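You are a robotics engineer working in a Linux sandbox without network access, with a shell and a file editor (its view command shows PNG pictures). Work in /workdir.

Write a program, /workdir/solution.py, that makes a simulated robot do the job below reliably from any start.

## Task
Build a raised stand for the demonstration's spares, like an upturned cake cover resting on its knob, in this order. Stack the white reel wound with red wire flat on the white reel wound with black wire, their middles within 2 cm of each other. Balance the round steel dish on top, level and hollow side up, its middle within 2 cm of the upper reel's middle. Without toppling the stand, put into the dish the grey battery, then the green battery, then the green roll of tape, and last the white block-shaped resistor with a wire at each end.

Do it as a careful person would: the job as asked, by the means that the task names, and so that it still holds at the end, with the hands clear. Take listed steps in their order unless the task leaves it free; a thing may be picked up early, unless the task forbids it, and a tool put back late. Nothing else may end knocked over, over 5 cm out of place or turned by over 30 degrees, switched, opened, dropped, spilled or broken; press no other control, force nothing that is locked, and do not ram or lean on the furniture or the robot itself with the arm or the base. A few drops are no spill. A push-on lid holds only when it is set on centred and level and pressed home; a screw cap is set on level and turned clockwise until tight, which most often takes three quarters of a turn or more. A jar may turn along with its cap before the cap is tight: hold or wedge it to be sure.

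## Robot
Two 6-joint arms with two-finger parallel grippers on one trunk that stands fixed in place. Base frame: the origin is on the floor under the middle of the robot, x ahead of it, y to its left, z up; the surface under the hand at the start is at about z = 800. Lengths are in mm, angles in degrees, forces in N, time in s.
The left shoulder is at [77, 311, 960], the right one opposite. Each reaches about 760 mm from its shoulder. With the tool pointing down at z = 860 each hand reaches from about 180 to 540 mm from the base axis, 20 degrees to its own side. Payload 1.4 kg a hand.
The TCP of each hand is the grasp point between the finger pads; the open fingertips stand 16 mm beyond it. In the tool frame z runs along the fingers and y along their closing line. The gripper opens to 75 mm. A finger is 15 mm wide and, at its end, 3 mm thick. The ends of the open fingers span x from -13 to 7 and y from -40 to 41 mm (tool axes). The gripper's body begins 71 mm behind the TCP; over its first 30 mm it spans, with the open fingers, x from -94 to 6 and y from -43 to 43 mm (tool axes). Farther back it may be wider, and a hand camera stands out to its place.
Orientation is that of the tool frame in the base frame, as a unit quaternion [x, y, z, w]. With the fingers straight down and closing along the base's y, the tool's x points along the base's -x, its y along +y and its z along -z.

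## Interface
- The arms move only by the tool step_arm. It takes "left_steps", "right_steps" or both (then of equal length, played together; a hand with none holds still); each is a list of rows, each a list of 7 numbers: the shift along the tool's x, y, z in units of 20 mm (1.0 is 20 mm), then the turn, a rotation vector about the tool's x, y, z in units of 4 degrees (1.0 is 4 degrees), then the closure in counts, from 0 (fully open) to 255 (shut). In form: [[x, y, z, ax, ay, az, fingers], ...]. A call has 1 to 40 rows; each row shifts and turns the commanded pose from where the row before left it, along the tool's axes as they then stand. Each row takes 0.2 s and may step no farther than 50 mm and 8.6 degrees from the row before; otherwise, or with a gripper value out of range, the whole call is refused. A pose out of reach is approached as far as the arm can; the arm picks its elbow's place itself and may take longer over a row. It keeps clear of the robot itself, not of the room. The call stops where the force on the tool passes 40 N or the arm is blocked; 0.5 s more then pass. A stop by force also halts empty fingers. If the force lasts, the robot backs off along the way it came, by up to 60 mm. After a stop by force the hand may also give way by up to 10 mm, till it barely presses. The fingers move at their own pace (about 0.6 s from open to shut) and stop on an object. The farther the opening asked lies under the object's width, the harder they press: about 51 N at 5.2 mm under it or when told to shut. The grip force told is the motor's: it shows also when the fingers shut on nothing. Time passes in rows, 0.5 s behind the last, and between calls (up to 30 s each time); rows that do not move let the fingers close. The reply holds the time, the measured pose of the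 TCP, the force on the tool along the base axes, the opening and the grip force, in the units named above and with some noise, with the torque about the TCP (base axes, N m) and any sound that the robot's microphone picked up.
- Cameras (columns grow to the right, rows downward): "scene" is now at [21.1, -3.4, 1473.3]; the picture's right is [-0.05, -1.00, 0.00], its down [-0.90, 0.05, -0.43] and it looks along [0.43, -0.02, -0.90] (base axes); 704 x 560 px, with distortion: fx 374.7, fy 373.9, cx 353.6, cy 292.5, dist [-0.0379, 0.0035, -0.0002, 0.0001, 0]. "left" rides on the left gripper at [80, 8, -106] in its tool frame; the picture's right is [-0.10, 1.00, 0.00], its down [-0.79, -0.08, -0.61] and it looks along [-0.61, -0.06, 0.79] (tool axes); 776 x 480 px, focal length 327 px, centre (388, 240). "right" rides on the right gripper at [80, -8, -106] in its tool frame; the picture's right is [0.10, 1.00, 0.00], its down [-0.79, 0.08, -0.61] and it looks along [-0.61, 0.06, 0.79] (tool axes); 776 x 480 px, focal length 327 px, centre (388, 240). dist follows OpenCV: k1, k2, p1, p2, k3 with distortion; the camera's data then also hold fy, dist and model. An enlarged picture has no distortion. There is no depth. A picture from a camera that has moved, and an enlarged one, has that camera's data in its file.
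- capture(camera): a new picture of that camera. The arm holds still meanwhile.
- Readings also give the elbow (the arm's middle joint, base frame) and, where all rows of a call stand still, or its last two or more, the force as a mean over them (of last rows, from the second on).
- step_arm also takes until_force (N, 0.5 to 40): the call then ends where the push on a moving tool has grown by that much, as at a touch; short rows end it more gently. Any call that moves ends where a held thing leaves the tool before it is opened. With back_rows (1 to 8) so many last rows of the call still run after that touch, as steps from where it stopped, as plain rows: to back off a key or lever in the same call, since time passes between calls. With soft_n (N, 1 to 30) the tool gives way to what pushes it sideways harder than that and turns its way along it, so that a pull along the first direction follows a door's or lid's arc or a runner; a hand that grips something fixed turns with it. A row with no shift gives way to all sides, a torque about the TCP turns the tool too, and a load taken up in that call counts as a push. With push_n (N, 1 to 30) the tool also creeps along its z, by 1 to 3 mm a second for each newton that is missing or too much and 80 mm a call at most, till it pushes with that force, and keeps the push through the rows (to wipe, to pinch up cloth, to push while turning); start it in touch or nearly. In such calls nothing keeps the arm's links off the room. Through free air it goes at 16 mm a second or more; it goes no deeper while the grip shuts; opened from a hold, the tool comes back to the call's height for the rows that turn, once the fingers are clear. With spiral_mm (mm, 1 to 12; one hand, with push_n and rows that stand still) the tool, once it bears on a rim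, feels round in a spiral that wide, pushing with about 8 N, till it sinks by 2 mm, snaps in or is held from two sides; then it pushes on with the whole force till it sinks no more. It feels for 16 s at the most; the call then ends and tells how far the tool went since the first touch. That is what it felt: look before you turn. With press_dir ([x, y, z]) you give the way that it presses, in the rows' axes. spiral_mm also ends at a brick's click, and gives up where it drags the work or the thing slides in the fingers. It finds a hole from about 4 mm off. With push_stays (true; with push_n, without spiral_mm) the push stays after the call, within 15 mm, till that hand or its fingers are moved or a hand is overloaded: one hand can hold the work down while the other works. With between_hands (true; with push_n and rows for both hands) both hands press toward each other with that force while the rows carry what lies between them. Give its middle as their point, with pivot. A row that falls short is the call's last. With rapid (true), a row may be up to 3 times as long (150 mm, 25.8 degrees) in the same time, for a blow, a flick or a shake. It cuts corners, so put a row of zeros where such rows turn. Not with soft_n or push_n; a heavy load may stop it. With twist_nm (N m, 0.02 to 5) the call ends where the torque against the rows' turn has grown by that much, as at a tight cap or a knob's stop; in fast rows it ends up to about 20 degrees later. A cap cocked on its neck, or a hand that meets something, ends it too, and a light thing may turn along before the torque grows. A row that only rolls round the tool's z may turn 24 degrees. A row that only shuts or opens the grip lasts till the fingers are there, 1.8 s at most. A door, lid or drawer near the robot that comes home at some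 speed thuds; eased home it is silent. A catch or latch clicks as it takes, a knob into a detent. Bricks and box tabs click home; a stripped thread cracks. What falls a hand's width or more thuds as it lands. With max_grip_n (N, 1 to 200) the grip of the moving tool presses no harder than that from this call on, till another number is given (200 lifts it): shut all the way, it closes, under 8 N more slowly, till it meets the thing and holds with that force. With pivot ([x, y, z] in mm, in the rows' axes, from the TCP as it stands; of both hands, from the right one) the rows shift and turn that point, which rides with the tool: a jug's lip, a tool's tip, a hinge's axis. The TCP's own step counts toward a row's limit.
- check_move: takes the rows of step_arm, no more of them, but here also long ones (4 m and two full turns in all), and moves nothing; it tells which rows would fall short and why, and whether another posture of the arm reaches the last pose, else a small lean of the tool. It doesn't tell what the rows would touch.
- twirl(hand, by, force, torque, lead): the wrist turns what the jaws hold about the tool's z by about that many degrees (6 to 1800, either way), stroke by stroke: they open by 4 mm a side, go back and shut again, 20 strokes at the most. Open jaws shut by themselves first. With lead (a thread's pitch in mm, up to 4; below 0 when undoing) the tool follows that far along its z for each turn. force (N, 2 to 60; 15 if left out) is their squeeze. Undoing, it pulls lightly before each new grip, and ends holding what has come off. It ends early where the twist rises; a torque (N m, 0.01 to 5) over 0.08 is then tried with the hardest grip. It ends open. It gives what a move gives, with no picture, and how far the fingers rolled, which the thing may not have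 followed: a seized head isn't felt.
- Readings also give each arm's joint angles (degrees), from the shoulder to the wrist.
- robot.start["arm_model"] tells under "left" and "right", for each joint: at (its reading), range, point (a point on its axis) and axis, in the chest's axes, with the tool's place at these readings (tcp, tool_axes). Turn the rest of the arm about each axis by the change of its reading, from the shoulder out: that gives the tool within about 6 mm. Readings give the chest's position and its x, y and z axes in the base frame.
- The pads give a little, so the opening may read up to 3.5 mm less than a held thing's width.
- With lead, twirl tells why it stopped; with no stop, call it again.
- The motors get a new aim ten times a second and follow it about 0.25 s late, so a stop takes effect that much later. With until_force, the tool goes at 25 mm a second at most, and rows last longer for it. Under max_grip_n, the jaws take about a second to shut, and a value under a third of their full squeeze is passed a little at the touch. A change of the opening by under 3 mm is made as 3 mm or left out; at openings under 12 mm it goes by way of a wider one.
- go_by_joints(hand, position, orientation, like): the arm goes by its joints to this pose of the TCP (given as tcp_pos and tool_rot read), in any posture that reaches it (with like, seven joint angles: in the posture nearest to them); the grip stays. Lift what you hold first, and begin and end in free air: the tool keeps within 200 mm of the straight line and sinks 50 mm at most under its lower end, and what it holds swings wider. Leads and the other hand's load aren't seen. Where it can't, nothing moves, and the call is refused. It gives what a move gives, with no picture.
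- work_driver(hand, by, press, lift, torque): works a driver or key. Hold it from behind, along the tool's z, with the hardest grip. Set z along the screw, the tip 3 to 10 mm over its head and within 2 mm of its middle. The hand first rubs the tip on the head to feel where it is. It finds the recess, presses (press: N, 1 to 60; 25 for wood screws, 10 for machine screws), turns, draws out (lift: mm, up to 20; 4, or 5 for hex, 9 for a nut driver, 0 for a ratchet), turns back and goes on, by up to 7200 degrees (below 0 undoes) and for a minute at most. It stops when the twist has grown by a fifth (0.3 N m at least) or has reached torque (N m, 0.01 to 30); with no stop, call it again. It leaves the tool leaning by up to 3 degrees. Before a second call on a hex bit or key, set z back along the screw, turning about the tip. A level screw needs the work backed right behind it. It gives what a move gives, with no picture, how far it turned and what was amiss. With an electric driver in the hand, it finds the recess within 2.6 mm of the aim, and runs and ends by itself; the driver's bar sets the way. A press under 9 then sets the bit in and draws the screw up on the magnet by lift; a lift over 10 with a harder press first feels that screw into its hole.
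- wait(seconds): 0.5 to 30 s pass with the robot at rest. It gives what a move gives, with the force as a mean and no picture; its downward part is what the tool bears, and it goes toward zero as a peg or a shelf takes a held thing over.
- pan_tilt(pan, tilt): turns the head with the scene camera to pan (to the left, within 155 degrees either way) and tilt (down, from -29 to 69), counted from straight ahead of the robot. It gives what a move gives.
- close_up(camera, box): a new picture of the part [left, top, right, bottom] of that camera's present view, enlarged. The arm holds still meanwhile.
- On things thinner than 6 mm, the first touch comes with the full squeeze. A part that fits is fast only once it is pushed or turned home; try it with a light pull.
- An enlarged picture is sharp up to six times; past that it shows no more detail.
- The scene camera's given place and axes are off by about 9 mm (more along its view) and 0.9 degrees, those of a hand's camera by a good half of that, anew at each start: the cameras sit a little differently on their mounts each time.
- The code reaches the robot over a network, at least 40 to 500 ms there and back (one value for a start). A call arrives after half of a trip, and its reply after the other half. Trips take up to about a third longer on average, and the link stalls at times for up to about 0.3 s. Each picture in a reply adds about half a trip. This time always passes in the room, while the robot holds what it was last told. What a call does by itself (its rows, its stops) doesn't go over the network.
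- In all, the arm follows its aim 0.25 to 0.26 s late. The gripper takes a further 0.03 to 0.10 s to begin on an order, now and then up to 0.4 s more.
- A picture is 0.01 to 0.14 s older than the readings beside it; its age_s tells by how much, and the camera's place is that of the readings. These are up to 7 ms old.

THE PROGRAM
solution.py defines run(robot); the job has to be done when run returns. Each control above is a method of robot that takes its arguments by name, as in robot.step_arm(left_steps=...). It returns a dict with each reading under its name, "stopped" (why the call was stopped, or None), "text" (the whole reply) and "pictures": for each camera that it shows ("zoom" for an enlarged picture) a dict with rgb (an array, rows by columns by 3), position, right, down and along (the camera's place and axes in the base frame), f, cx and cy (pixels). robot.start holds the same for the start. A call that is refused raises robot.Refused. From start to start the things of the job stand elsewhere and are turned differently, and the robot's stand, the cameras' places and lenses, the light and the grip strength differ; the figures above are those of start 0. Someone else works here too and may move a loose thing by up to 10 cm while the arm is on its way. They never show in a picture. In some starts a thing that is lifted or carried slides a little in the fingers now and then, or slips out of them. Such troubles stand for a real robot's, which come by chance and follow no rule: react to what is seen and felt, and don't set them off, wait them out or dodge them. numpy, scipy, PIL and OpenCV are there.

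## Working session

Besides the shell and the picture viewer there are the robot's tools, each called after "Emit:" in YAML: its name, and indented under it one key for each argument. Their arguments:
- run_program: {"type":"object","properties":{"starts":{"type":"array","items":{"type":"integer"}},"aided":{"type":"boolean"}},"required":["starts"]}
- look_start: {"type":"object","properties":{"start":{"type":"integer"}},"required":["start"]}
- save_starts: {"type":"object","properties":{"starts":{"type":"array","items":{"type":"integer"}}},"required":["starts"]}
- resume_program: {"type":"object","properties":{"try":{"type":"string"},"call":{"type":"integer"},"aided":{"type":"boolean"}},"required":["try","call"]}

Start 0 reads:
t: 0.0
left_tcp_pos: [265.9, 457.4, 1030.6]
left_tool_rot: [-0.002, 1.0, 0.007, 0.001]
left_ft_force: [-0.5, 0.7, -1.4]
left_wrist_torque: [-0.01, -0.02, -0.02]
left_gripper_width: 75.1
left_grip_force: 0.0
left_joint angles: [-31.9, 5.5, 0.0, 87.2, 86.7, 90.6, -31.7]
left_elbow: [99.1, 324.0, 1223.2]
right_tcp_pos: [237.7, -132.8, 1032.5]
right_tool_rot: [-0.002, 1.0, 0.002, -0.002]
right_ft_force: [0.2, 1.2, 0.5]
right_wrist_torque: [0.0, -0.04, -0.01]
right_gripper_width: 75.1
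right_grip_force: 0.1
right_joint angles: [36.8, 2.3, 0.0, 90.2, 87.5, 89.7, 36.7]
right_elbow: [84.0, -282.1, 1224.0]
chest position: [-0.1, -0.1, 960.1]
chest axes: [[1.0, 0.0, 0.0], [0.0, 1.0, 0.0], [0.0, 0.0, 1.0]]
head pan, tilt: [-2.9, 64.2]
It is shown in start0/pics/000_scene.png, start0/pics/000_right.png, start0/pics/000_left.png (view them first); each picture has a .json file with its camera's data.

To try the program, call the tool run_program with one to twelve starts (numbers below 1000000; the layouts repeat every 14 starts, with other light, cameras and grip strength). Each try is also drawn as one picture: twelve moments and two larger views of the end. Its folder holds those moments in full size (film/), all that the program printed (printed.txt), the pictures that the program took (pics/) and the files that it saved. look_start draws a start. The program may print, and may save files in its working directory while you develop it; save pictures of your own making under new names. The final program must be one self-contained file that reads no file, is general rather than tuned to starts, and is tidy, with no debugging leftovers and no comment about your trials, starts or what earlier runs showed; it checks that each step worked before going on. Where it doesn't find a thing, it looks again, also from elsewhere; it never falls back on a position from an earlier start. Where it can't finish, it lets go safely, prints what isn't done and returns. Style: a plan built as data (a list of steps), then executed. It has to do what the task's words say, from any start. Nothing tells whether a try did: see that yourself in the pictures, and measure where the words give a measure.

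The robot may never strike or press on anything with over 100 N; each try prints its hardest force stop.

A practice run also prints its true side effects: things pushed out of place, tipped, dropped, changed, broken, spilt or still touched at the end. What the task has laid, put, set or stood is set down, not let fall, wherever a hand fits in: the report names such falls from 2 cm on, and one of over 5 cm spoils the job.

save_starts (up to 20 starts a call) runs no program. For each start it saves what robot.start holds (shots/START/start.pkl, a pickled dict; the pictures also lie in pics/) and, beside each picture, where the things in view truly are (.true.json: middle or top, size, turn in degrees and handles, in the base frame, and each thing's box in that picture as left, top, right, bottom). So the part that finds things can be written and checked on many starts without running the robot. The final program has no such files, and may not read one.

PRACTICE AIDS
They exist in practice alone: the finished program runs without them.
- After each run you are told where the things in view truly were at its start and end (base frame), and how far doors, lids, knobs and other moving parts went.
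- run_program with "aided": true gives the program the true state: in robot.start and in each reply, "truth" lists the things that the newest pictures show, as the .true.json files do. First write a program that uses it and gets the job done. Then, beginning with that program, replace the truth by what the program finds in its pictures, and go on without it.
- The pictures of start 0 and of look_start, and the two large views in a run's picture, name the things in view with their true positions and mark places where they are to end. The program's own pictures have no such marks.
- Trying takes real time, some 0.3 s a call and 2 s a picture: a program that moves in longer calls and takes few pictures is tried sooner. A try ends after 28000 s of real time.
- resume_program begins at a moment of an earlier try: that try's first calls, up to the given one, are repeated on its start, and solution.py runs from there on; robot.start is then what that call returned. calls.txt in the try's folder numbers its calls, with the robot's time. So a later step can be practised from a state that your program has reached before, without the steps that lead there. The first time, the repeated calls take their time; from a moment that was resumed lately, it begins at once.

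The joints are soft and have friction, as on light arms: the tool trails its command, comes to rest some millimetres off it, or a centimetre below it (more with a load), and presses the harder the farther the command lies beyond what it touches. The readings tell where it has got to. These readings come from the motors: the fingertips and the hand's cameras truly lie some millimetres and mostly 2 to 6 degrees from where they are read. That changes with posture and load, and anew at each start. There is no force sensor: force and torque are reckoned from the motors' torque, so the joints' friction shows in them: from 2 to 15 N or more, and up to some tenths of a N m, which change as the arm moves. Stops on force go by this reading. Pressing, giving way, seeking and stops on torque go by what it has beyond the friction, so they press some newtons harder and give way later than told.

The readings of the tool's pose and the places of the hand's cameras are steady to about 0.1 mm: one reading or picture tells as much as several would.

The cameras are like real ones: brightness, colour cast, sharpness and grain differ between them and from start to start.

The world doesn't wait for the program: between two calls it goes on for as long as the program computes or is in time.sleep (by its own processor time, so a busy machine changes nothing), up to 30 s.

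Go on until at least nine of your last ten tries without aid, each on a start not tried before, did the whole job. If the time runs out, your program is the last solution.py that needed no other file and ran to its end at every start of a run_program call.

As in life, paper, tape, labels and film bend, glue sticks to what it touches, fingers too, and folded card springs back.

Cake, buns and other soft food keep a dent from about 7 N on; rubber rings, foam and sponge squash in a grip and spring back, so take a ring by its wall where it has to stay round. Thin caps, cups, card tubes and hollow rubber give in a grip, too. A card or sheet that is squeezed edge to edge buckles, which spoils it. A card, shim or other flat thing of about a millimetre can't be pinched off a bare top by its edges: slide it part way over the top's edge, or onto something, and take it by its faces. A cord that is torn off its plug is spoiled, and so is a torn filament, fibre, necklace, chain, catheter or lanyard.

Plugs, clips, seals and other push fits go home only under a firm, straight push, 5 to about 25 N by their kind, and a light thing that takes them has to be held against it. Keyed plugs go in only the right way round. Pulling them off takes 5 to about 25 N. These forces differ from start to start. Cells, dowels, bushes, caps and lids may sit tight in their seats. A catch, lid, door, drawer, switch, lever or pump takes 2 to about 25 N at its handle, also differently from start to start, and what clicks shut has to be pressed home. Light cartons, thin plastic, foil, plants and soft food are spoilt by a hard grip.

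```bash
cd /workdir; ls -laR . | head -50; cat start0/pics/*.json; nproc; free -g; python3 -c "import cv2, scipy, numpy; print(cv2.__version__, scipy.__version__, numpy.__version__)"; pip list 2>/dev/null
```

```text
.:
total 16
drwxr-xr-x  4 agent agent 4096 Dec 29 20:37 .
drwxr-xr-x 22 root  root  4096 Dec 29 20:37 ..
drwxr-xr-x  2 agent agent 4096 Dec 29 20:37 pics
drwxr-xr-x  3 agent agent 4096 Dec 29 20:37 start0

./pics:
total 8
drwxr-xr-x 2 agent agent 4096 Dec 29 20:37 .
drwxr-xr-x 4 agent agent 4096 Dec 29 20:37 ..

./start0:
total 12
drwxr-xr-x 3 agent agent 4096 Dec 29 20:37 .
drwxr-xr-x 4 agent agent 4096 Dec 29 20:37 ..
drwxr-xr-x 2 agent agent 4096 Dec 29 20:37 pics

./start0/pics:
total 1520
drwxr-xr-x 2 agent agent   4096 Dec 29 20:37 .
drwxr-xr-x 3 agent agent   4096 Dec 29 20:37 ..
-rw-r--r-- 1 agent agent    197 Jan  1  1970 000_left.json
-rw-r--r-- 1 agent agent 452624 Jan  1  1970 000_left.png
-rw-r--r-- 1 agent agent    196 Jan  1  1970 000_right.json
-rw-r--r-- 1 agent agent 573660 Jan  1  1970 000_right.png
-rw-r--r-- 1 agent agent    274 Jan  1  1970 000_scene.json
-rw-r--r-- 1 agent agent 503720 Jan  1  1970 000_scene.png
{"position": [186.2, 463.3, 1136.5], "right": [0.0934, 0.9955, 0.0154], "down": [0.7859, -0.0833, 0.6127], "along": [0.6113, -0.0452, -0.7902], "f": 327.2, "cx": 388.0, "cy": 240.0, "age_s": 0.115}{"position": [158.6, -141.4, 1138.3], "right": [-0.1017, 0.9948, 0.0043], "down": [0.7891, 0.0781, 0.6092], "along": [0.6057, 0.0653, -0.793], "f": 327.2, "cx": 388.0, "cy": 240.0, "age_s": 0.102}{"position": [21.1, -3.4, 1473.3], "right": [-0.0513, -0.9987, 0.0], "down": [-0.8993, 0.0462, -0.4349], "along": [0.4343, -0.0223, -0.9005], "f": 374.7, "cx": 353.6, "cy": 292.5, "fy": 373.9, "dist": [-0.0379, 0.0035, -0.0002, 0.0001, 0], "model":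 "radial", "age_s": 0.101}2
               total        used        free      shared  buff/cache   available
Mem:               3           0           3           0           0           3
Swap:              0           0           0
4.12.0 1.16.1 2.3.5
```

View /workdir/start0/pics/000_scene.png

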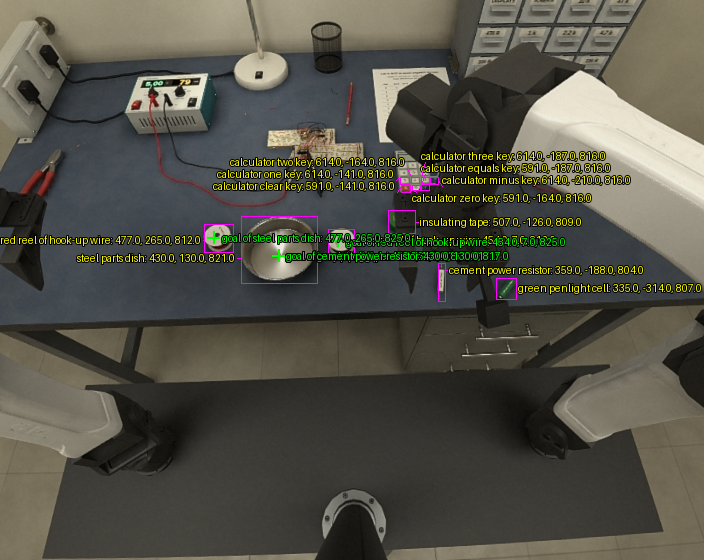

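View /workdir/start0/pics/000_right.png

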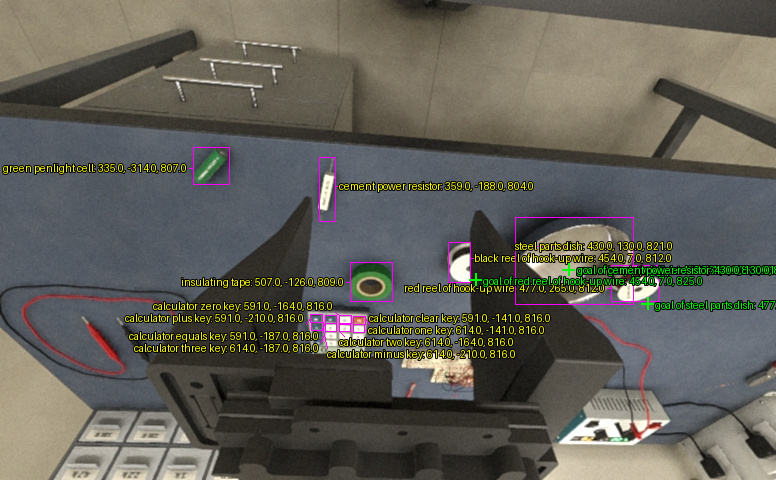

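View /workdir/start0/pics/000_left.png

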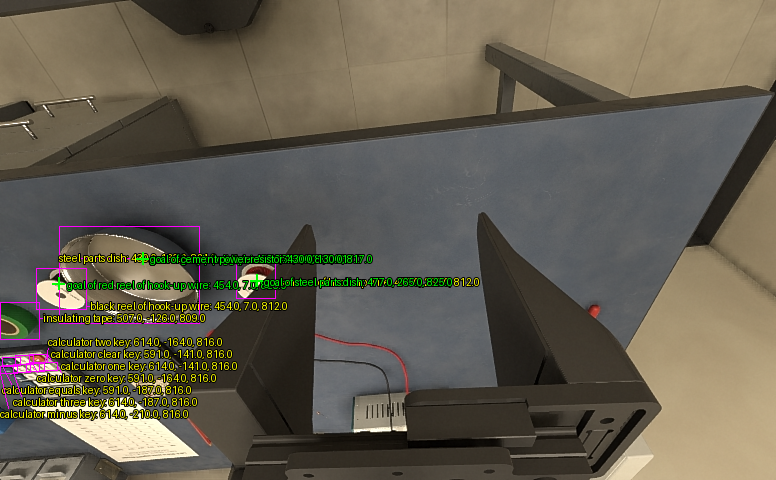

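Emit:
save_starts:
  starts: [0,1,2,3,4,5,6,7,8,9,10,11,12,13,14,15,16,17,18,19]

```text
shots/0: start.pkl, pics/000_scene.true.json, pics/000_right.true.json, pics/000_left.true.json
shots/1: start.pkl, pics/000_scene.true.json, pics/000_right.true.json, pics/000_left.true.json
shots/2: start.pkl, pics/000_scene.true.json, pics/000_right.true.json, pics/000_left.true.json
shots/3: start.pkl, pics/000_scene.true.json, pics/000_right.true.json, pics/000_left.true.json
shots/4: start.pkl, pics/000_scene.true.json, pics/000_right.true.json, pics/000_left.true.json
shots/5: start.pkl, pics/000_scene.true.json, pics/000_right.true.json, pics/000_left.true.json
shots/6: start.pkl, pics/000_scene.true.json, pics/000_right.true.json, pics/000_left.true.json
shots/7: start.pkl, pics/000_scene.true.json, pics/000_right.true.json, pics/000_left.true.json
shots/8: start.pkl, pics/000_scene.true.json, pics/000_right.true.json, pics/000_left.true.json
shots/9: start.pkl, pics/000_scene.true.json, pics/000_right.true.json, pics/000_left.true.json
shots/10: start.pkl, pics/000_scene.true.json, pics/000_right.true.json, pics/000_left.true.json
shots/11: start.pkl, pics/000_scene.true.json, pics/000_right.true.json, pics/000_left.true.json
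shots/12: start.pkl, pics/000_scene.true.json, pics/000_right.true.json, pics/000_left.true.json
shots/13: start.pkl, pics/000_scene.true.json, pics/000_right.true.json, pics/000_left.true.json
shots/14: start.pkl, pics/000_scene.true.json, pics/000_right.true.json, pics/000_left.true.json
shots/15: start.pkl, pics/000_scene.true.json, pics/000_right.true.json, pics/000_left.true.json
shots/16: start.pkl, pics/000_scene.true.json, pics/000_right.true.json, pics/000_left.true.json
shots/17: start.pkl, pics/000_scene.true.json, pics/000_right.true.json, pics/000_left.true.json
shots/18: start.pkl, pics/000_scene.true.json, pics/000_right.true.json, pics/000_left.true.json
shots/19: start.pkl, pics/000_scene.true.json, pics/000_right.true.json, pics/000_left.true.json
```

```bash
cd /workdir; ls shots/0 shots/0/pics; cat shots/0/pics/000_scene.true.json; echo; cat shots/1/pics/000_right.true.json; python3 -c "
import pickle,pprint
s=pickle.load(open('shots/0/start.pkl','rb'))
for k,v in s.items():
    if k=='pictures':
        for c,p in v.items(): print(c,{a:(b if a!='rgb' else b.shape) for a,b in p.items()})
    else: print(k); pprint.pprint(v,width=200)
"
```

```text
shots/0:
pics
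start.pkl

shots/0/pics:
000_left.json
000_left.png
000_left.true.json
000_right.json
000_right.png
000_right.true.json
000_scene.json
000_scene.png
000_scene.true.json
{"time_s": 0.0, "things": [{"name": "red reel of hook-up wire", "centre": [477.0, 265.0, 812.0], "size": [54.0, 54.0, 24.0], "yaw": -150.0, "tilt": 0, "foot_top_z": [800.0, 824.0], "box": [204, 224, 233, 252]}, {"name": "black reel of hook-up wire", "centre": [454.0, 7.0, 812.0], "size": [54.0, 54.0, 24.0], "yaw": 18.0, "tilt": 0, "foot_top_z": [800.0, 824.0], "box": [328, 229, 354, 257]}, {"name": "steel parts dish", "centre": [430.0, 130.0, 821.0], "size": [150.0, 146.0, 42.0], "yaw": -90.0, "tilt": 0, "foot_top_z": [800.0, 842.0], "box": [241, 216, 317, 283]}, {"name": "green penlight cell", "centre": [335.0, -314.0, 807.0], "size": [50.0, 14.0, 14.0], "yaw": 136.0, "tilt": 0, "foot_top_z": [800.0, 814.0], "box": [496, 278, 516, 299]}, {"name": "insulating tape", "centre": [507.0, -126.0, 809.0], "size": [62.0, 62.0, 19.0], "yaw": -50.0, "tilt": 0, "foot_top_z": [800.0, 819.0], "box": [388, 210, 415, 233]}, {"name": "cement power resistor", "centre": [359.0, -188.0, 804.0], "size": [90.0, 10.0, 9.0], "yaw": -11.0, "tilt": 0, "foot_top_z": [800.0, 809.0], "box": [438, 263, 445, 301]}, {"name": "calculator clear key", "centre": [591.0, -141.0, 816.0], "handles": [[591.0, -141.0, 818.0]], "moves": "slides", "axis": [0.0, 0.0, -1.0], "now": -0.0, "shut_open": [0.0, 2.0], "box": [401, 185, 410, 192]}, {"name": "calculator zero key", "centre": [591.0, -164.0, 816.0], "handles": [[591.0, -164.0, 818.0]], "moves": "slides", "axis": [0.0, 0.0, -1.0], "now": -0.0, "shut_open": [0.0, 2.0], "box": [412, 185, 420, 190]}, {"name": "calculator equals key", "centre": [591.0, -187.0, 816.0], "handles": [[591.0, -187.0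, 818.0]], "moves": "slides", "axis": [0.0, 0.0, -1.0], "now": -0.0, "shut_open": [0.0, 2.0], "box": [421, 184, 429, 190]}, {"name": "calculator plus key", "centre": [591.0, -210.0, 816.0], "handles": [[591.0, -210.0, 818.0]], "moves": "slides", "axis": [0.0, 0.0, -1.0], "now": -0.0, "shut_open": [0.0, 2.0]}, {"name": "calculator one key", "centre": [614.0, -141.0, 816.0], "handles": [[614.0, -141.0, 818.0]], "moves": "slides", "axis": [0.0, 0.0, -1.0], "now": -0.0, "shut_open": [0.0, 2.0], "box": [400, 177, 409, 184]}, {"name": "calculator two key", "centre": [614.0, -164.0, 816.0], "handles": [[614.0, -164.0, 818.0]], "moves": "slides", "axis": [0.0, 0.0, -1.0], "now": -0.0, "shut_open": [0.0, 2.0], "box": [411, 177, 419, 183]}, {"name": "calculator three key", "centre": [614.0, -187.0, 816.0], "handles": [[614.0, -187.0, 818.0]], "moves": "slides", "axis": [0.0, 0.0, -1.0], "now": -0.0, "shut_open": [0.0, 2.0], "box": [421, 177, 429, 183]}, {"name": "calculator minus key", "centre": [614.0, -210.0, 816.0], "handles": [[614.0, -210.0, 818.0]], "moves": "slides", "axis": [0.0, 0.0, -1.0], "now": -0.0, "shut_open": [0.0, 2.0], "box": [430, 177, 438, 184]}]}
{"time_s": 0.0, "things": [{"name": "red reel of hook-up wire", "centre": [471.0, 292.0, 812.0], "size": [54.0, 54.0, 24.0], "yaw": -160.0, "tilt": 0, "foot_top_z": [800.0, 824.0], "box": [628, 273, 680, 311]}, {"name": "black reel of hook-up wire", "centre": [430.0, -30.0, 812.0], "size": [54.0, 54.0, 24.0], "yaw": -90.0, "tilt": 0, "foot_top_z": [800.0, 824.0], "box": [424, 223, 464, 266]}, {"name": "steel parts dish", "centre": [457.0, 108.0, 821.0], "size": [150.0, 146.0, 42.0], "yaw": 84.0, "tilt": 0, "foot_top_z": [800.0, 842.0], "box": [510, 235, 606, 310]}, {"name": "grey penlight cell", "centre": [494.0, -283.0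, 807.0], "size": [50.0, 14.0, 14.0], "yaw": 80.0, "tilt": 0, "foot_top_z": [800.0, 814.0]}, {"name": "green penlight cell", "centre": [399.0, -391.0, 807.0], "size": [50.0, 14.0, 14.0], "yaw": 100.0, "tilt": 0, "foot_top_z": [800.0, 814.0], "box": [130, 181, 178, 194]}, {"name": "insulating tape", "centre": [498.0, -115.0, 809.0], "size": [62.0, 62.0, 19.0], "yaw": 77.0, "tilt": 0, "foot_top_z": [800.0, 819.0], "box": [353, 252, 397, 292]}, {"name": "cement power resistor", "centre": [376.0, -92.0, 804.0], "size": [90.0, 10.0, 9.0], "yaw": -97.0, "tilt": 0, "foot_top_z": [800.0, 809.0], "box": [369, 192, 440, 211]}, {"name": "calculator clear key", "centre": [591.0, -141.0, 816.0], "handles": [[591.0, -141.0, 818.0]], "moves": "slides", "axis": [0.0, 0.0, -1.0], "now": -0.0, "shut_open": [0.0, 2.0], "box": [347, 310, 359, 319]}, {"name": "calculator zero key", "centre": [591.0, -164.0, 816.0], "handles": [[591.0, -164.0, 818.0]], "moves": "slides", "axis": [0.0, 0.0, -1.0], "now": -0.0, "shut_open": [0.0, 2.0], "box": [332, 309, 344, 318]}, {"name": "calculator equals key", "centre": [591.0, -187.0, 816.0], "handles": [[591.0, -187.0, 818.0]], "moves": "slides", "axis": [0.0, 0.0, -1.0], "now": -0.0, "shut_open": [0.0, 2.0], "box": [318, 307, 330, 316]}, {"name": "calculator plus key", "centre": [591.0, -210.0, 816.0], "handles": [[591.0, -210.0, 818.0]], "moves": "slides", "axis": [0.0, 0.0, -1.0], "now": -0.0, "shut_open": [0.0, 2.0], "box": [303, 306, 315, 315]}, {"name": "red supply lead", "centre": [661.0, 338.0, 814.0], "corners": [[822.0, 447.0, 888.0], [721.0, 444.0, 803.0], [574.0, 169.0, 802.0], [602.0, 133.0, 803.0]], "top_z": 888.0, "box": [610, 345, 647, 448]}, {"name": "calculator one key", "centre": [614.0, -141.0, 816.0], "handles": [[614.0, -141.0, 818.0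]], "moves": "slides", "axis": [0.0, 0.0, -1.0], "now": -0.0, "shut_open": [0.0, 2.0], "box": [346, 319, 357, 328]}, {"name": "calculator two key", "centre": [614.0, -164.0, 816.0], "handles": [[614.0, -164.0, 818.0]], "moves": "slides", "axis": [0.0, 0.0, -1.0], "now": -0.0, "shut_open": [0.0, 2.0], "box": [332, 318, 343, 326]}, {"name": "calculator three key", "centre": [614.0, -187.0, 816.0], "handles": [[614.0, -187.0, 818.0]], "moves": "slides", "axis": [0.0, 0.0, -1.0], "now": -0.0, "shut_open": [0.0, 2.0], "box": [318, 316, 329, 325]}, {"name": "calculator minus key", "centre": [614.0, -210.0, 816.0], "handles": [[614.0, -210.0, 818.0]], "moves": "slides", "axis": [0.0, 0.0, -1.0], "now": -0.0, "shut_open": [0.0, 2.0], "box": [303, 315, 315, 323]}]}stopped
None
text
('t: 0.0\n'
 'left_tcp_pos: [265.9, 457.4, 1030.6]\n'
 'left_tool_rot: [-0.002, 1.0, 0.007, 0.001]\n'
 'left_ft_force: [-0.5, 0.7, -1.4]\n'
 'left_wrist_torque: [-0.01, -0.02, -0.02]\n'
 'left_gripper_width: 75.1\n'
 'left_grip_force: 0.0\n'
 'left_joint angles: [-31.9, 5.5, 0.0, 87.2, 86.7, 90.6, -31.7]\n'
 'left_elbow: [99.1, 324.0, 1223.2]\n'
 'right_tcp_pos: [237.7, -132.8, 1032.5]\n'
 'right_tool_rot: [-0.002, 1.0, 0.002, -0.002]\n'
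 'right_ft_force: [0.2, 1.2, 0.5]\n'
 'right_wrist_torque: [0.0, -0.04, -0.01]\n'
 'right_gripper_width: 75.1\n'
 'right_grip_force: 0.1\n'
 'right_joint angles: [36.8, 2.3, 0.0, 90.2, 87.5, 89.7, 36.7]\n'
 'right_elbow: [84.0, -282.1, 1224.0]\n'
 'chest position: [-0.1, -0.1, 960.1]\n'
 'chest axes: [[1.0, 0.0, 0.0], [0.0, 1.0, 0.0], [0.0, 0.0, 1.0]]\n'
 'head pan, tilt: [-2.9, 64.2]')
t
0.0
left_tcp_pos
[265.9, 457.4, 1030.6]
left_tool_rot
[-0.002, 1.0, 0.007, 0.001]
left_ft_force
[-0.5, 0.7, -1.4]
left_wrist_torque
[-0.01, -0.02, -0.02]
left_gripper_width
75.1
left_grip_force
0.0
left_joint angles
[-31.9, 5.5, 0.0, 87.2, 86.7, 90.6, -31.7]
left_elbow
[99.1, 324.0, 1223.2]
right_tcp_pos
[237.7, -132.8, 1032.5]
right_tool_rot
[-0.002, 1.0, 0.002, -0.002]
right_ft_force
[0.2, 1.2, 0.5]
right_wrist_torque
[0.0, -0.04, -0.01]
right_gripper_width
75.1
right_grip_force
0.1
right_joint angles
[36.8, 2.3, 0.0, 90.2, 87.5, 89.7, 36.7]
right_elbow
[84.0, -282.1, 1224.0]
chest position
[-0.1, -0.1, 960.1]
chest axes
[[1.0, 0.0, 0.0], [0.0, 1.0, 0.0], [0.0, 0.0, 1.0]]
head pan, tilt
[-2.9, 64.2]
scene {'position': array([  21.1,   -3.4, 1473.3]), 'right': array([-0.0513, -0.9987,  0.    ]), 'down': array([-0.8993,  0.0462, -0.4349]), 'along': array([ 0.4343, -0.0223, -0.9005]), 'f': 374.7, 'cx': 353.6, 'cy': 292.5, 'fy': 373.9, 'dist': array([-0.0379,  0.0035, -0.0002,  0.0001,  0.    ]), 'model': 'radial', 'age_s': 0.101, 'rgb': (560, 704, 3)}
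right {'position': array([ 158.6, -141.4, 1138.3]), 'right': array([-0.1017,  0.9948,  0.0043]), 'down': array([0.7891, 0.0781, 0.6092]), 'along': array([ 0.6057,  0.0653, -0.793 ]), 'f': 327.2, 'cx': 388.0, 'cy': 240.0, 'age_s': 0.102, 'rgb': (480, 776, 3)}
left {'position': array([ 186.2,  463.3, 1136.5]), 'right': array([0.0934, 0.9955, 0.0154]), 'down': array([ 0.7859, -0.0833,  0.6127]), 'along': array([ 0.6113, -0.0452, -0.7902]), 'f': 327.2, 'cx': 388.0, 'cy': 240.0, 'age_s': 0.115, 'rgb': (480, 776, 3)}
arm_model
{'left': {'at': [-31.86, 5.55, 0.0, 87.2, 86.7, 90.64, -31.68],
          'axis': [[0.0, 0.0, -1.0], [-0.5279, 0.8493, 0.0], [0.0, 0.0, 0.0], [-0.5279, 0.8493, 0.0], [-0.5279, 0.8493, 0.0], [0.8493, 0.5279, 0.0096], [-0.0022, -0.0146, 0.9999]],
          'point': [[60.0, 300.0, -40.9], [77.0, 310.5, 0.0], [77.0, 310.5, 0.0], [98.7, 324.0, 262.8], [309.0, 454.7, 311.0], [343.1, 476.0, 237.3], [309.6, 455.6, 201.7]],
          'range': [[-148.0, 173.0], [-88.0, 118.0], [0.0, 0.0], [2.0, 175.0], [-88.0, 88.0], [2.0, 178.0], [-118.0, 118.0]],
          'slides': [False, False, False, False, False, False, False],
          'tcp': [265.9, 457.4, 70.6],
          'tool_axes': [[-1.0, -0.0032, -0.0023], [-0.0033, 0.9999, 0.0146], [0.0022, 0.0146, -0.9999]]},
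 'right': {'at': [36.85, 2.31, 0.0, 90.24, 87.52, 89.71, 36.65],
           'axis': [[0.0, 0.0, 1.0], [-0.5997, 0.8002, 0.0], [0.0, 0.0, 0.0], [-0.5997, 0.8002, 0.0], [-0.5997, 0.8002, 0.0], [-0.8002, -0.5997, 0.0012], [-0.004, 0.0034, -1.0]],
           'point': [[60.0, -300.0, -40.9], [76.0, -288.0, 0.0], [76.0, -288.0, 0.0], [84.5, -281.6, 263.8], [282.5, -133.2, 312.8], [314.0, -109.6, 238.8], [282.3, -133.2, 203.5]],
           'range': [[-148.0, 173.0], [-88.0, 118.0], [0.0, 0.0], [2.0, 175.0], [-88.0, 88.0], [2.0, 178.0], [-118.0, 118.0]],
           'slides': [False, False, False, False, False, False, False],
           'tcp': [237.8, -132.9, 72.7],
           'tool_axes': [[-1.0, -0.0034, 0.004], [-0.0034, 1.0, 0.0034], [-0.004, 0.0034, -1.0]]}}
```

```bash
cd /workdir; cat > tools_common.py <<'E'
import json,pickle,glob,numpy as np
def truth(s):
    d={}
    for c in ['scene','right','left']:
        try:
            for t in json.load(open(f'shots/{s}/pics/000_{c}.true.json'))['things']:
                d.setdefault(t['name'],t)
        except FileNotFoundError: pass
    return d
def start(s): return pickle.load(open(f'shots/{s}/start.pkl','rb'))
E
python3 -c "
from tools_common import *
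names=set()
for s in range(20):
    d=truth(s); st=start(s)
    names|=set(d)
    print(s, st['left_tcp_pos'], st['right_tcp_pos'], st['chest position'], st['head pan, tilt'], st['pictures']['scene']['position'])
    for n,t in d.items():
        if 'calculator' in n: 
            if 'clear' in n: print('      ',n,t['centre'])
            continue
        print('      ',n,t['centre'],t.get('size'),t.get('yaw'),t.get('corners',''))
print(names)
"
python3 -c "
from PIL import Image
import numpy as np
for k in range(4):
    ims=[np.array(Image.open(f'shots/{s}/pics/000_scene.png').convert('RGB'))[:400] for s in range(4*k,4*k+4)]
    Image.fromarray(np.vstack([np.hstack(ims[:2]),np.hstack(ims[2:])])).save(f'/tmp/m{k}.png')
"
```

```text
0 [265.9, 457.4, 1030.6] [237.7, -132.8, 1032.5] [-0.1, -0.1, 960.1] [-2.9, 64.2] [  21.1   -3.4 1473.3]
       red reel of hook-up wire [477.0, 265.0, 812.0] [54.0, 54.0, 24.0] -150.0 
       black reel of hook-up wire [454.0, 7.0, 812.0] [54.0, 54.0, 24.0] 18.0 
       steel parts dish [430.0, 130.0, 821.0] [150.0, 146.0, 42.0] -90.0 
       green penlight cell [335.0, -314.0, 807.0] [50.0, 14.0, 14.0] 136.0 
       insulating tape [507.0, -126.0, 809.0] [62.0, 62.0, 19.0] -50.0 
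       cement power resistor [359.0, -188.0, 804.0] [90.0, 10.0, 9.0] -11.0 
       calculator clear key [591.0, -141.0, 816.0]
1 [305.1, 300.1, 1033.3] [245.9, -123.8, 1035.9] [-0.0, 0.0, 959.9] [-4.6, 63.7] [  21.7   -5.4 1473.9]
       red reel of hook-up wire [471.0, 292.0, 812.0] [54.0, 54.0, 24.0] -160.0 
       black reel of hook-up wire [430.0, -30.0, 812.0] [54.0, 54.0, 24.0] -90.0 
       steel parts dish [457.0, 108.0, 821.0] [150.0, 146.0, 42.0] 84.0 
       grey penlight cell [494.0, -283.0, 807.0] [50.0, 14.0, 14.0] 80.0 
       green penlight cell [399.0, -391.0, 807.0] [50.0, 14.0, 14.0] 100.0 
       insulating tape [498.0, -115.0, 809.0] [62.0, 62.0, 19.0] 77.0 
       cement power resistor [376.0, -92.0, 804.0] [90.0, 10.0, 9.0] -97.0 
       calculator clear key [591.0, -141.0, 816.0]
       red supply lead [661.0, 338.0, 814.0] None None [[822.0, 447.0, 888.0], [721.0, 444.0, 803.0], [574.0, 169.0, 802.0], [602.0, 133.0, 803.0]]
2 [305.8, 300.4, 1031.5] [246.5, -119.4, 1032.6] [-0.1, 0.1, 960.1] [11.7, 68.8] [  13.3   12.3 1468.2]
       red reel of hook-up wire [416.0, 335.0, 812.0] [54.0, 54.0, 24.0] 19.0 
       black reel of hook-up wire [398.0, -4.0, 812.0] [54.0, 54.0, 24.0] 152.0 
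       steel parts dish [415.0, 126.0, 821.0] [150.0, 146.0, 42.0] -4.0 
       grey penlight cell [407.0, -316.0, 807.0] [50.0, 14.0, 14.0] 118.0 
       green penlight cell [497.0, -321.0, 807.0] [50.0, 14.0, 14.0] 104.0 
       insulating tape [463.0, -138.0, 809.0] [62.0, 62.0, 19.0] -168.0 
       cement power resistor [333.0, -100.0, 804.0] [90.0, 10.0, 9.0] 19.0 
       calculator clear key [591.0, -141.0, 816.0]
       red supply lead [661.0, 338.0, 814.0] None None [[822.0, 447.0, 888.0], [720.0, 444.0, 803.0], [574.0, 169.0, 802.0], [602.0, 134.0, 803.0]]
3 [236.8, 496.1, 1032.9] [397.0, -303.3, 884.6] [-0.1, 0.0, 960.0] [5.7, 65.6] [  18.9    6.5 1471.7]
       red reel of hook-up wire [431.0, 399.0, 812.0] [54.0, 54.0, 24.0] 19.0 
       black reel of hook-up wire [438.0, 35.0, 812.0] [54.0, 54.0, 24.0] 168.0 
       steel parts dish [437.0, 162.0, 821.0] [150.0, 146.0, 42.0] -93.0 
       grey penlight cell [533.0, -286.0, 807.0] [50.0, 14.0, 14.0] 54.0 
       green penlight cell [328.0, -122.0, 807.0] [50.0, 14.0, 14.0] 129.0 
       insulating tape [545.0, -5.0, 809.0] [62.0, 62.0, 19.0] 46.0 
       cement power resistor [399.0, -87.0, 804.0] [90.0, 10.0, 9.0] -133.0 
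       black meter lead plug [656.0, -337.0, 840.0] [10.0, 21.0, 43.0] -90.0 
       red meter lead plug [656.0, -363.0, 840.0] [10.0, 21.0, 43.0] -90.0 
4 [305.5, 300.4, 1032.5] [246.6, -114.9, 1033.5] [0.0, -0.1, 959.9] [-4.5, 55.5] [  32.6   -6.2 1484.5]
       red reel of hook-up wire [431.0, 256.0, 812.0] [54.0, 54.0, 24.0] -31.0 
       black reel of hook-up wire [406.0, -73.0, 812.0] [54.0, 54.0, 24.0] -128.0 
       steel parts dish [408.0, 111.0, 821.0] [150.0, 146.0, 42.0] -90.0 
       grey penlight cell [421.0, -146.0, 807.0] [50.0, 14.0, 14.0] -165.0 
       green penlight cell [380.0, -364.0, 807.0] [50.0, 14.0, 14.0] -95.0 
       insulating tape [529.0, -185.0, 809.0] [62.0, 62.0, 19.0] 0.0 
       cement power resistor [339.0, -248.0, 804.0] [90.0, 10.0, 9.0] -39.0 
       calculator clear key [591.0, -140.0, 816.0]
       red supply lead [661.0, 338.0, 814.0] None None [[822.0, 447.0, 888.0], [720.0, 444.0, 803.0], [574.0, 169.0, 802.0], [602.0, 134.0, 803.0]]
5 [394.1, 299.3, 891.5] [245.8, -122.7, 1036.2] [-0.0, 0.3, 960.1] [-8.2, 65.2] [  19.1   -9.4 1472.1]
       red reel of hook-up wire [412.0, 273.0, 812.0] [54.0, 54.0, 24.0] 156.0 
       black reel of hook-up wire [406.0, -65.0, 812.0] [54.0, 54.0, 24.0] -134.0 
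       steel parts dish [420.0, 118.0, 821.0] [150.0, 146.0, 42.0] -91.0 
       grey penlight cell [357.0, -271.0, 807.0] [50.0, 14.0, 14.0] 27.0 
       green penlight cell [299.0, -341.0, 807.0] [50.0, 14.0, 14.0] -83.0 
       insulating tape [448.0, -178.0, 809.0] [62.0, 62.0, 19.0] -120.0 
       cement power resistor [335.0, -180.0, 804.0] [90.0, 10.0, 9.0] -115.0 
       red supply lead [611.0, 338.0, 814.0] None None [[772.0, 447.0, 888.0], [670.0, 444.0, 803.0], [524.0, 169.0, 802.0], [552.0, 134.0, 803.0]]
       black supply lead [645.0, 304.0, 815.0] None None [[772.0, 413.0, 888.0], [695.0, 409.0, 808.0], [565.0, 177.0, 802.0], [614.0, 133.0, 803.0]]
       red lead alligator clip [588.0, 123.0, 803.0] [11.0, 73.0, 7.0] -104.0 
       pen click button [541.0, 51.0, 804.0] None None 
       black lead alligator clip [650.0, 126.0, 803.0] [11.0, 73.0, 7.0] -98.0 
       ballpoint pen [608.0, 66.0, 811.0] [128.0, 13.0, 15.0] -167.0 
       ten-way switch block [670.0, 93.0, 810.0] [27.0, 9.0, 10.0] -90.0 
       calculator clear key [541.0, -141.0, 816.0]
6 [305.2, 301.3, 1032.0] [271.7, -191.8, 1033.1] [0.1, -0.2, 959.8] [1.5, 63.3] [  22.5    1.8 1474.4]
       red reel of hook-up wire [390.0, 227.0, 812.0] [54.0, 54.0, 24.0] -80.0 
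       black reel of hook-up wire [387.0, -94.0, 812.0] [54.0, 54.0, 24.0] -129.0 
       steel parts dish [413.0, 63.0, 821.0] [150.0, 146.0, 42.0] -42.0 
       grey penlight cell [376.0, -397.0, 807.0] [50.0, 14.0, 14.0] -150.0 
       green penlight cell [449.0, -382.0, 807.0] [50.0, 14.0, 14.0] -60.0 
       insulating tape [445.0, -206.0, 809.0] [62.0, 62.0, 19.0] -4.0 
       cement power resistor [342.0, -198.0, 804.0] [90.0, 10.0, 9.0] 5.0 
       calculator clear key [591.0, -191.0, 816.0]
       red supply lead [661.0, 288.0, 814.0] None None [[822.0, 397.0, 888.0], [721.0, 394.0, 803.0], [574.0, 119.0, 802.0], [602.0, 83.0, 803.0]]
7 [241.7, 125.1, 1032.7] [397.6, -301.9, 884.7] [0.2, 0.1, 960.0] [5.6, 67.0] [  16.9    6.2 1470.1]
       red reel of hook-up wire [474.0, 319.0, 812.0] [54.0, 54.0, 24.0] 56.0 
       black reel of hook-up wire [391.0, 14.0, 812.0] [54.0, 54.0, 24.0] -93.0 
       steel parts dish [415.0, 149.0, 821.0] [150.0, 146.0, 42.0] 85.0 
       grey penlight cell [340.0, -241.0, 807.0] [50.0, 14.0, 14.0] 123.0 
       green penlight cell [402.0, -278.0, 807.0] [50.0, 14.0, 14.0] 91.0 
       insulating tape [494.0, -130.0, 809.0] [62.0, 62.0, 19.0] 154.0 
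       cement power resistor [343.0, -102.0, 804.0] [90.0, 10.0, 9.0] -35.0 
       calculator clear key [591.0, -140.0, 816.0]
8 [304.9, 299.7, 1032.7] [244.9, -117.9, 1033.5] [0.1, -0.1, 960.2] [2.1, 49.9] [  39.3    3.2 1492.5]
       red reel of hook-up wire [397.0, 263.0, 812.0] [54.0, 54.0, 24.0] 53.0 
       black reel of hook-up wire [402.0, -25.0, 812.0] [54.0, 54.0, 24.0] 178.0 
       steel parts dish [453.0, 128.0, 821.0] [150.0, 146.0, 42.0] 99.0 
       grey penlight cell [401.0, -228.0, 807.0] [50.0, 14.0, 14.0] 163.0 
       green penlight cell [430.0, -302.0, 807.0] [50.0, 14.0, 14.0] 87.0 
       insulating tape [510.0, -157.0, 809.0] [62.0, 62.0, 19.0] -126.0 
       cement power resistor [338.0, -102.0, 804.0] [90.0, 10.0, 9.0] -108.0 
       calculator clear key [591.0, -141.0, 816.0]
       red supply lead [661.0, 338.0, 814.0] None None [[822.0, 447.0, 888.0], [720.0, 444.0, 803.0], [574.0, 169.0, 802.0], [602.0, 134.0, 803.0]]
9 [251.3, 108.5, 1032.1] [245.2, -118.3, 1033.2] [0.1, -0.0, 960.1] [17.6, 63.7] [  18.8   20.5 1474. ]
       red reel of hook-up wire [454.0, 329.0, 812.0] [54.0, 54.0, 24.0] -145.0 
       black reel of hook-up wire [459.0, -34.0, 812.0] [54.0, 54.0, 24.0] 71.0 
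       steel parts dish [401.0, 130.0, 821.0] [150.0, 146.0, 42.0] 173.0 
       grey penlight cell [477.0, -233.0, 807.0] [50.0, 14.0, 14.0] -128.0 
       green penlight cell [412.0, -223.0, 807.0] [50.0, 14.0, 14.0] -145.0 
       insulating tape [491.0, -148.0, 809.0] [62.0, 62.0, 19.0] 174.0 
       cement power resistor [344.0, -145.0, 804.0] [90.0, 10.0, 9.0] -35.0 
       calculator clear key [591.0, -140.0, 816.0]
       red lead alligator clip [638.0, 123.0, 803.0] [11.0, 73.0, 7.0] -104.0 
10 [235.9, 488.3, 1030.9] [399.4, -301.5, 884.8] [0.0, -0.0, 960.1] [-0.7, 53.9] [ 3.4700e+01 -1.1000e+00  1.4866e+03]
       red reel of hook-up wire [476.0, 383.0, 812.0] [54.0, 54.0, 24.0] 125.0 
       black reel of hook-up wire [417.0, 29.0, 812.0] [54.0, 54.0, 24.0] 25.0 
       steel parts dish [400.0, 162.0, 821.0] [150.0, 146.0, 42.0] 95.0 
       grey penlight cell [422.0, -262.0, 807.0] [50.0, 14.0, 14.0] 87.0 
       green penlight cell [397.0, -144.0, 807.0] [50.0, 14.0, 14.0] -54.0 
       insulating tape [492.0, -102.0, 809.0] [62.0, 62.0, 19.0] 58.0 
       cement power resistor [383.0, -42.0, 804.0] [90.0, 10.0, 9.0] 16.0 
       black meter lead plug [656.0, -337.0, 840.0] [10.0, 21.0, 43.0] -90.0 
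       red meter lead plug [656.0, -363.0, 840.0] [10.0, 21.0, 43.0] -90.0 
11 [254.1, 464.6, 1032.0] [401.2, -302.7, 889.8] [0.1, 0.1, 960.0] [-7.9, 49.8] [  38.6  -11.7 1492.6]
       red reel of hook-up wire [427.0, 309.0, 812.0] [54.0, 54.0, 24.0] -129.0 
       black reel of hook-up wire [388.0, 3.0, 812.0] [54.0, 54.0, 24.0] 2.0 
       steel parts dish [404.0, 134.0, 821.0] [150.0, 146.0, 42.0] -169.0 
       grey penlight cell [476.0, -353.0, 807.0] [50.0, 14.0, 14.0] 107.0 
       green penlight cell [333.0, -252.0, 807.0] [50.0, 14.0, 14.0] -59.0 
       insulating tape [532.0, -52.0, 809.0] [62.0, 62.0, 19.0] -158.0 
       cement power resistor [349.0, -134.0, 804.0] [90.0, 10.0, 9.0] 41.0 
       calculator clear key [591.0, -141.0, 816.0]
12 [306.7, 299.9, 1030.9] [288.4, -166.5, 1031.6] [-0.1, -0.1, 959.9] [-1.4, 66.6] [  17.8   -1.5 1470.6]
       red reel of hook-up wire [381.0, 271.0, 812.0] [54.0, 54.0, 24.0] -151.0 
       black reel of hook-up wire [366.0, -50.0, 812.0] [54.0, 54.0, 24.0] -59.0 
       steel parts dish [401.0, 120.0, 821.0] [150.0, 146.0, 42.0] -173.0 
       green penlight cell [374.0, -180.0, 807.0] [50.0, 14.0, 14.0] 46.0 
       insulating tape [479.0, -246.0, 809.0] [62.0, 62.0, 19.0] -75.0 
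       cement power resistor [323.0, -259.0, 804.0] [90.0, 10.0, 9.0] 58.0 
       calculator clear key [591.0, -191.0, 816.0]
       pen click button [591.0, 1.0, 804.0] None None 
13 [249.3, 109.2, 1032.6] [396.9, -302.4, 884.4] [-0.1, -0.0, 960.0] [4.3, 52.3] [  36.4    6.3 1489. ]
       red reel of hook-up wire [441.0, 335.0, 812.0] [54.0, 54.0, 24.0] 169.0 
       black reel of hook-up wire [483.0, -22.0, 812.0] [54.0, 54.0, 24.0] 45.0 
       steel parts dish [511.0, 166.0, 821.0] [150.0, 146.0, 42.0] -113.0 
       grey penlight cell [593.0, -261.0, 807.0] [50.0, 14.0, 14.0] -26.0 
       green penlight cell [447.0, -325.0, 807.0] [50.0, 14.0, 14.0] -147.0 
       insulating tape [559.0, -123.0, 809.0] [62.0, 62.0, 19.0] -10.0 
       cement power resistor [422.0, -72.0, 804.0] [90.0, 10.0, 9.0] 96.0 
       black meter lead plug [706.0, -337.0, 840.0] [10.0, 21.0, 43.0] -90.0 
       red meter lead plug [706.0, -363.0, 840.0] [10.0, 21.0, 43.0] -90.0 
       calculator clear key [641.0, -91.0, 816.0]
14 [397.3, 302.6, 885.4] [396.1, -302.8, 884.5] [-0.3, 0.1, 960.1] [-9.4, 67.0] [  16.4  -10.3 1470.2]
       red reel of hook-up wire [477.0, 265.0, 812.0] [54.0, 54.0, 24.0] -150.0 
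       black reel of hook-up wire [454.0, 7.0, 812.0] [54.0, 54.0, 24.0] 18.0 
       steel parts dish [430.0, 130.0, 821.0] [150.0, 146.0, 42.0] -90.0 
       grey penlight cell [545.0, -266.0, 807.0] [50.0, 14.0, 14.0] -90.0 
       green penlight cell [335.0, -314.0, 807.0] [50.0, 14.0, 14.0] 136.0 
       insulating tape [507.0, -126.0, 809.0] [62.0, 62.0, 19.0] -50.0 
       cement power resistor [359.0, -188.0, 804.0] [90.0, 10.0, 9.0] -11.0 
       calculator clear key [591.0, -140.0, 816.0]
       red supply lead [661.0, 338.0, 814.0] None None [[822.0, 447.0, 888.0], [720.0, 444.0, 803.0], [574.0, 169.0, 802.0], [602.0, 134.0, 803.0]]
15 [305.2, 300.2, 1029.8] [252.0, -107.0, 1032.1] [0.0, 0.1, 960.0] [3.3, 63.1] [  22.7    3.9 1474.6]
       red reel of hook-up wire [471.0, 292.0, 812.0] [54.0, 54.0, 24.0] -160.0 
       black reel of hook-up wire [430.0, -30.0, 812.0] [54.0, 54.0, 24.0] -90.0 
       steel parts dish [457.0, 108.0, 821.0] [150.0, 146.0, 42.0] 84.0 
       grey penlight cell [494.0, -283.0, 807.0] [50.0, 14.0, 14.0] 80.0 
       green penlight cell [399.0, -391.0, 807.0] [50.0, 14.0, 14.0] 100.0 
       insulating tape [498.0, -115.0, 809.0] [62.0, 62.0, 19.0] 77.0 
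       cement power resistor [376.0, -92.0, 804.0] [90.0, 10.0, 9.0] -97.0 
       calculator clear key [591.0, -141.0, 816.0]
       red supply lead [661.0, 338.0, 814.0] None None [[822.0, 447.0, 888.0], [721.0, 444.0, 803.0], [574.0, 169.0, 802.0], [602.0, 133.0, 803.0]]
16 [246.9, 119.2, 1032.5] [250.3, -111.2, 1032.1] [0.1, -0.1, 960.0] [4.6, 68.8] [  14.4    4.9 1468.2]
       red reel of hook-up wire [416.0, 335.0, 812.0] [54.0, 54.0, 24.0] 19.0 
       black reel of hook-up wire [398.0, -4.0, 812.0] [54.0, 54.0, 24.0] 152.0 
       steel parts dish [415.0, 126.0, 821.0] [150.0, 146.0, 42.0] -4.0 
       grey penlight cell [407.0, -316.0, 807.0] [50.0, 14.0, 14.0] 117.0 
       green penlight cell [497.0, -321.0, 807.0] [50.0, 14.0, 14.0] 104.0 
       insulating tape [463.0, -138.0, 809.0] [62.0, 62.0, 19.0] -168.0 
       cement power resistor [333.0, -100.0, 804.0] [90.0, 10.0, 9.0] 19.0 
       calculator clear key [591.0, -141.0, 816.0]
17 [235.1, 494.8, 1030.8] [397.4, -302.6, 884.2] [0.0, -0.1, 960.2] [4.1, 55.2] [  32.9    5.6 1484.8]
       red reel of hook-up wire [431.0, 399.0, 812.0] [54.0, 54.0, 24.0] 19.0 
       black reel of hook-up wire [438.0, 35.0, 812.0] [54.0, 54.0, 24.0] 168.0 
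       steel parts dish [437.0, 162.0, 821.0] [150.0, 146.0, 42.0] -93.0 
       grey penlight cell [533.0, -286.0, 807.0] [50.0, 14.0, 14.0] 54.0 
       green penlight cell [328.0, -122.0, 807.0] [50.0, 14.0, 14.0] 129.0 
       insulating tape [545.0, -5.0, 809.0] [62.0, 62.0, 19.0] 46.0 
       cement power resistor [399.0, -87.0, 804.0] [90.0, 10.0, 9.0] -133.0 
       black meter lead plug [656.0, -337.0, 840.0] [10.0, 21.0, 43.0] -90.0 
       red meter lead plug [656.0, -363.0, 840.0] [10.0, 21.0, 43.0] -90.0 
18 [305.5, 300.5, 1032.9] [241.2, -126.1, 1033.5] [0.0, 0.1, 960.1] [-12.2, 60.0] [  25.4  -15.4 1478.4]
       red reel of hook-up wire [431.0, 256.0, 812.0] [54.0, 54.0, 24.0] -31.0 
       black reel of hook-up wire [406.0, -73.0, 812.0] [54.0, 54.0, 24.0] -128.0 
       steel parts dish [408.0, 111.0, 821.0] [150.0, 146.0, 42.0] -90.0 
       grey penlight cell [421.0, -146.0, 807.0] [50.0, 14.0, 14.0] -165.0 
       green penlight cell [380.0, -364.0, 807.0] [50.0, 14.0, 14.0] -95.0 
       insulating tape [529.0, -185.0, 809.0] [62.0, 62.0, 19.0] 0.0 
       cement power resistor [339.0, -248.0, 804.0] [90.0, 10.0, 9.0] -39.0 
       calculator clear key [591.0, -141.0, 816.0]
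       red supply lead [661.0, 338.0, 814.0] None None [[822.0, 447.0, 888.0], [720.0, 444.0, 803.0], [574.0, 169.0, 802.0], [602.0, 134.0, 803.0]]
19 [274.0, 447.4, 1029.3] [280.3, -178.9, 1033.0] [0.1, 0.2, 960.1] [-11.1, 49.3] [  38.4  -16.5 1493.3]
       red reel of hook-up wire [412.0, 273.0, 812.0] [54.0, 54.0, 24.0] 156.0 
       black reel of hook-up wire [406.0, -65.0, 812.0] [54.0, 54.0, 24.0] -134.0 
       steel parts dish [420.0, 118.0, 821.0] [150.0, 146.0, 42.0] -91.0 
       grey penlight cell [357.0, -271.0, 807.0] [50.0, 14.0, 14.0] 27.0 
       green penlight cell [299.0, -341.0, 807.0] [50.0, 14.0, 14.0] -83.0 
       insulating tape [448.0, -178.0, 809.0] [62.0, 62.0, 19.0] -120.0 
       cement power resistor [335.0, -180.0, 804.0] [90.0, 10.0, 9.0] -115.0 
       calculator clear key [541.0, -141.0, 816.0]
{'steel parts dish', 'red lead alligator clip', 'calculator minus key', 'black supply lead', 'calculator one key', 'insulating tape', 'ballpoint pen', 'calculator plus key', 'red supply lead', 'black lead alligator clip', 'calculator three key', 'calculator four key', 'black reel of hook-up wire', 'ten-way switch block', 'calculator equals key', 'green penlight cell', 'cement power resistor', 'calculator six key', 'red meter lead plug', 'grey penlight cell', 'calculator two key', 'calculator zero key', 'black meter lead plug', 'calculator clear key', 'calculator times key', 'red reel of hook-up wire', 'pen click button'}
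```

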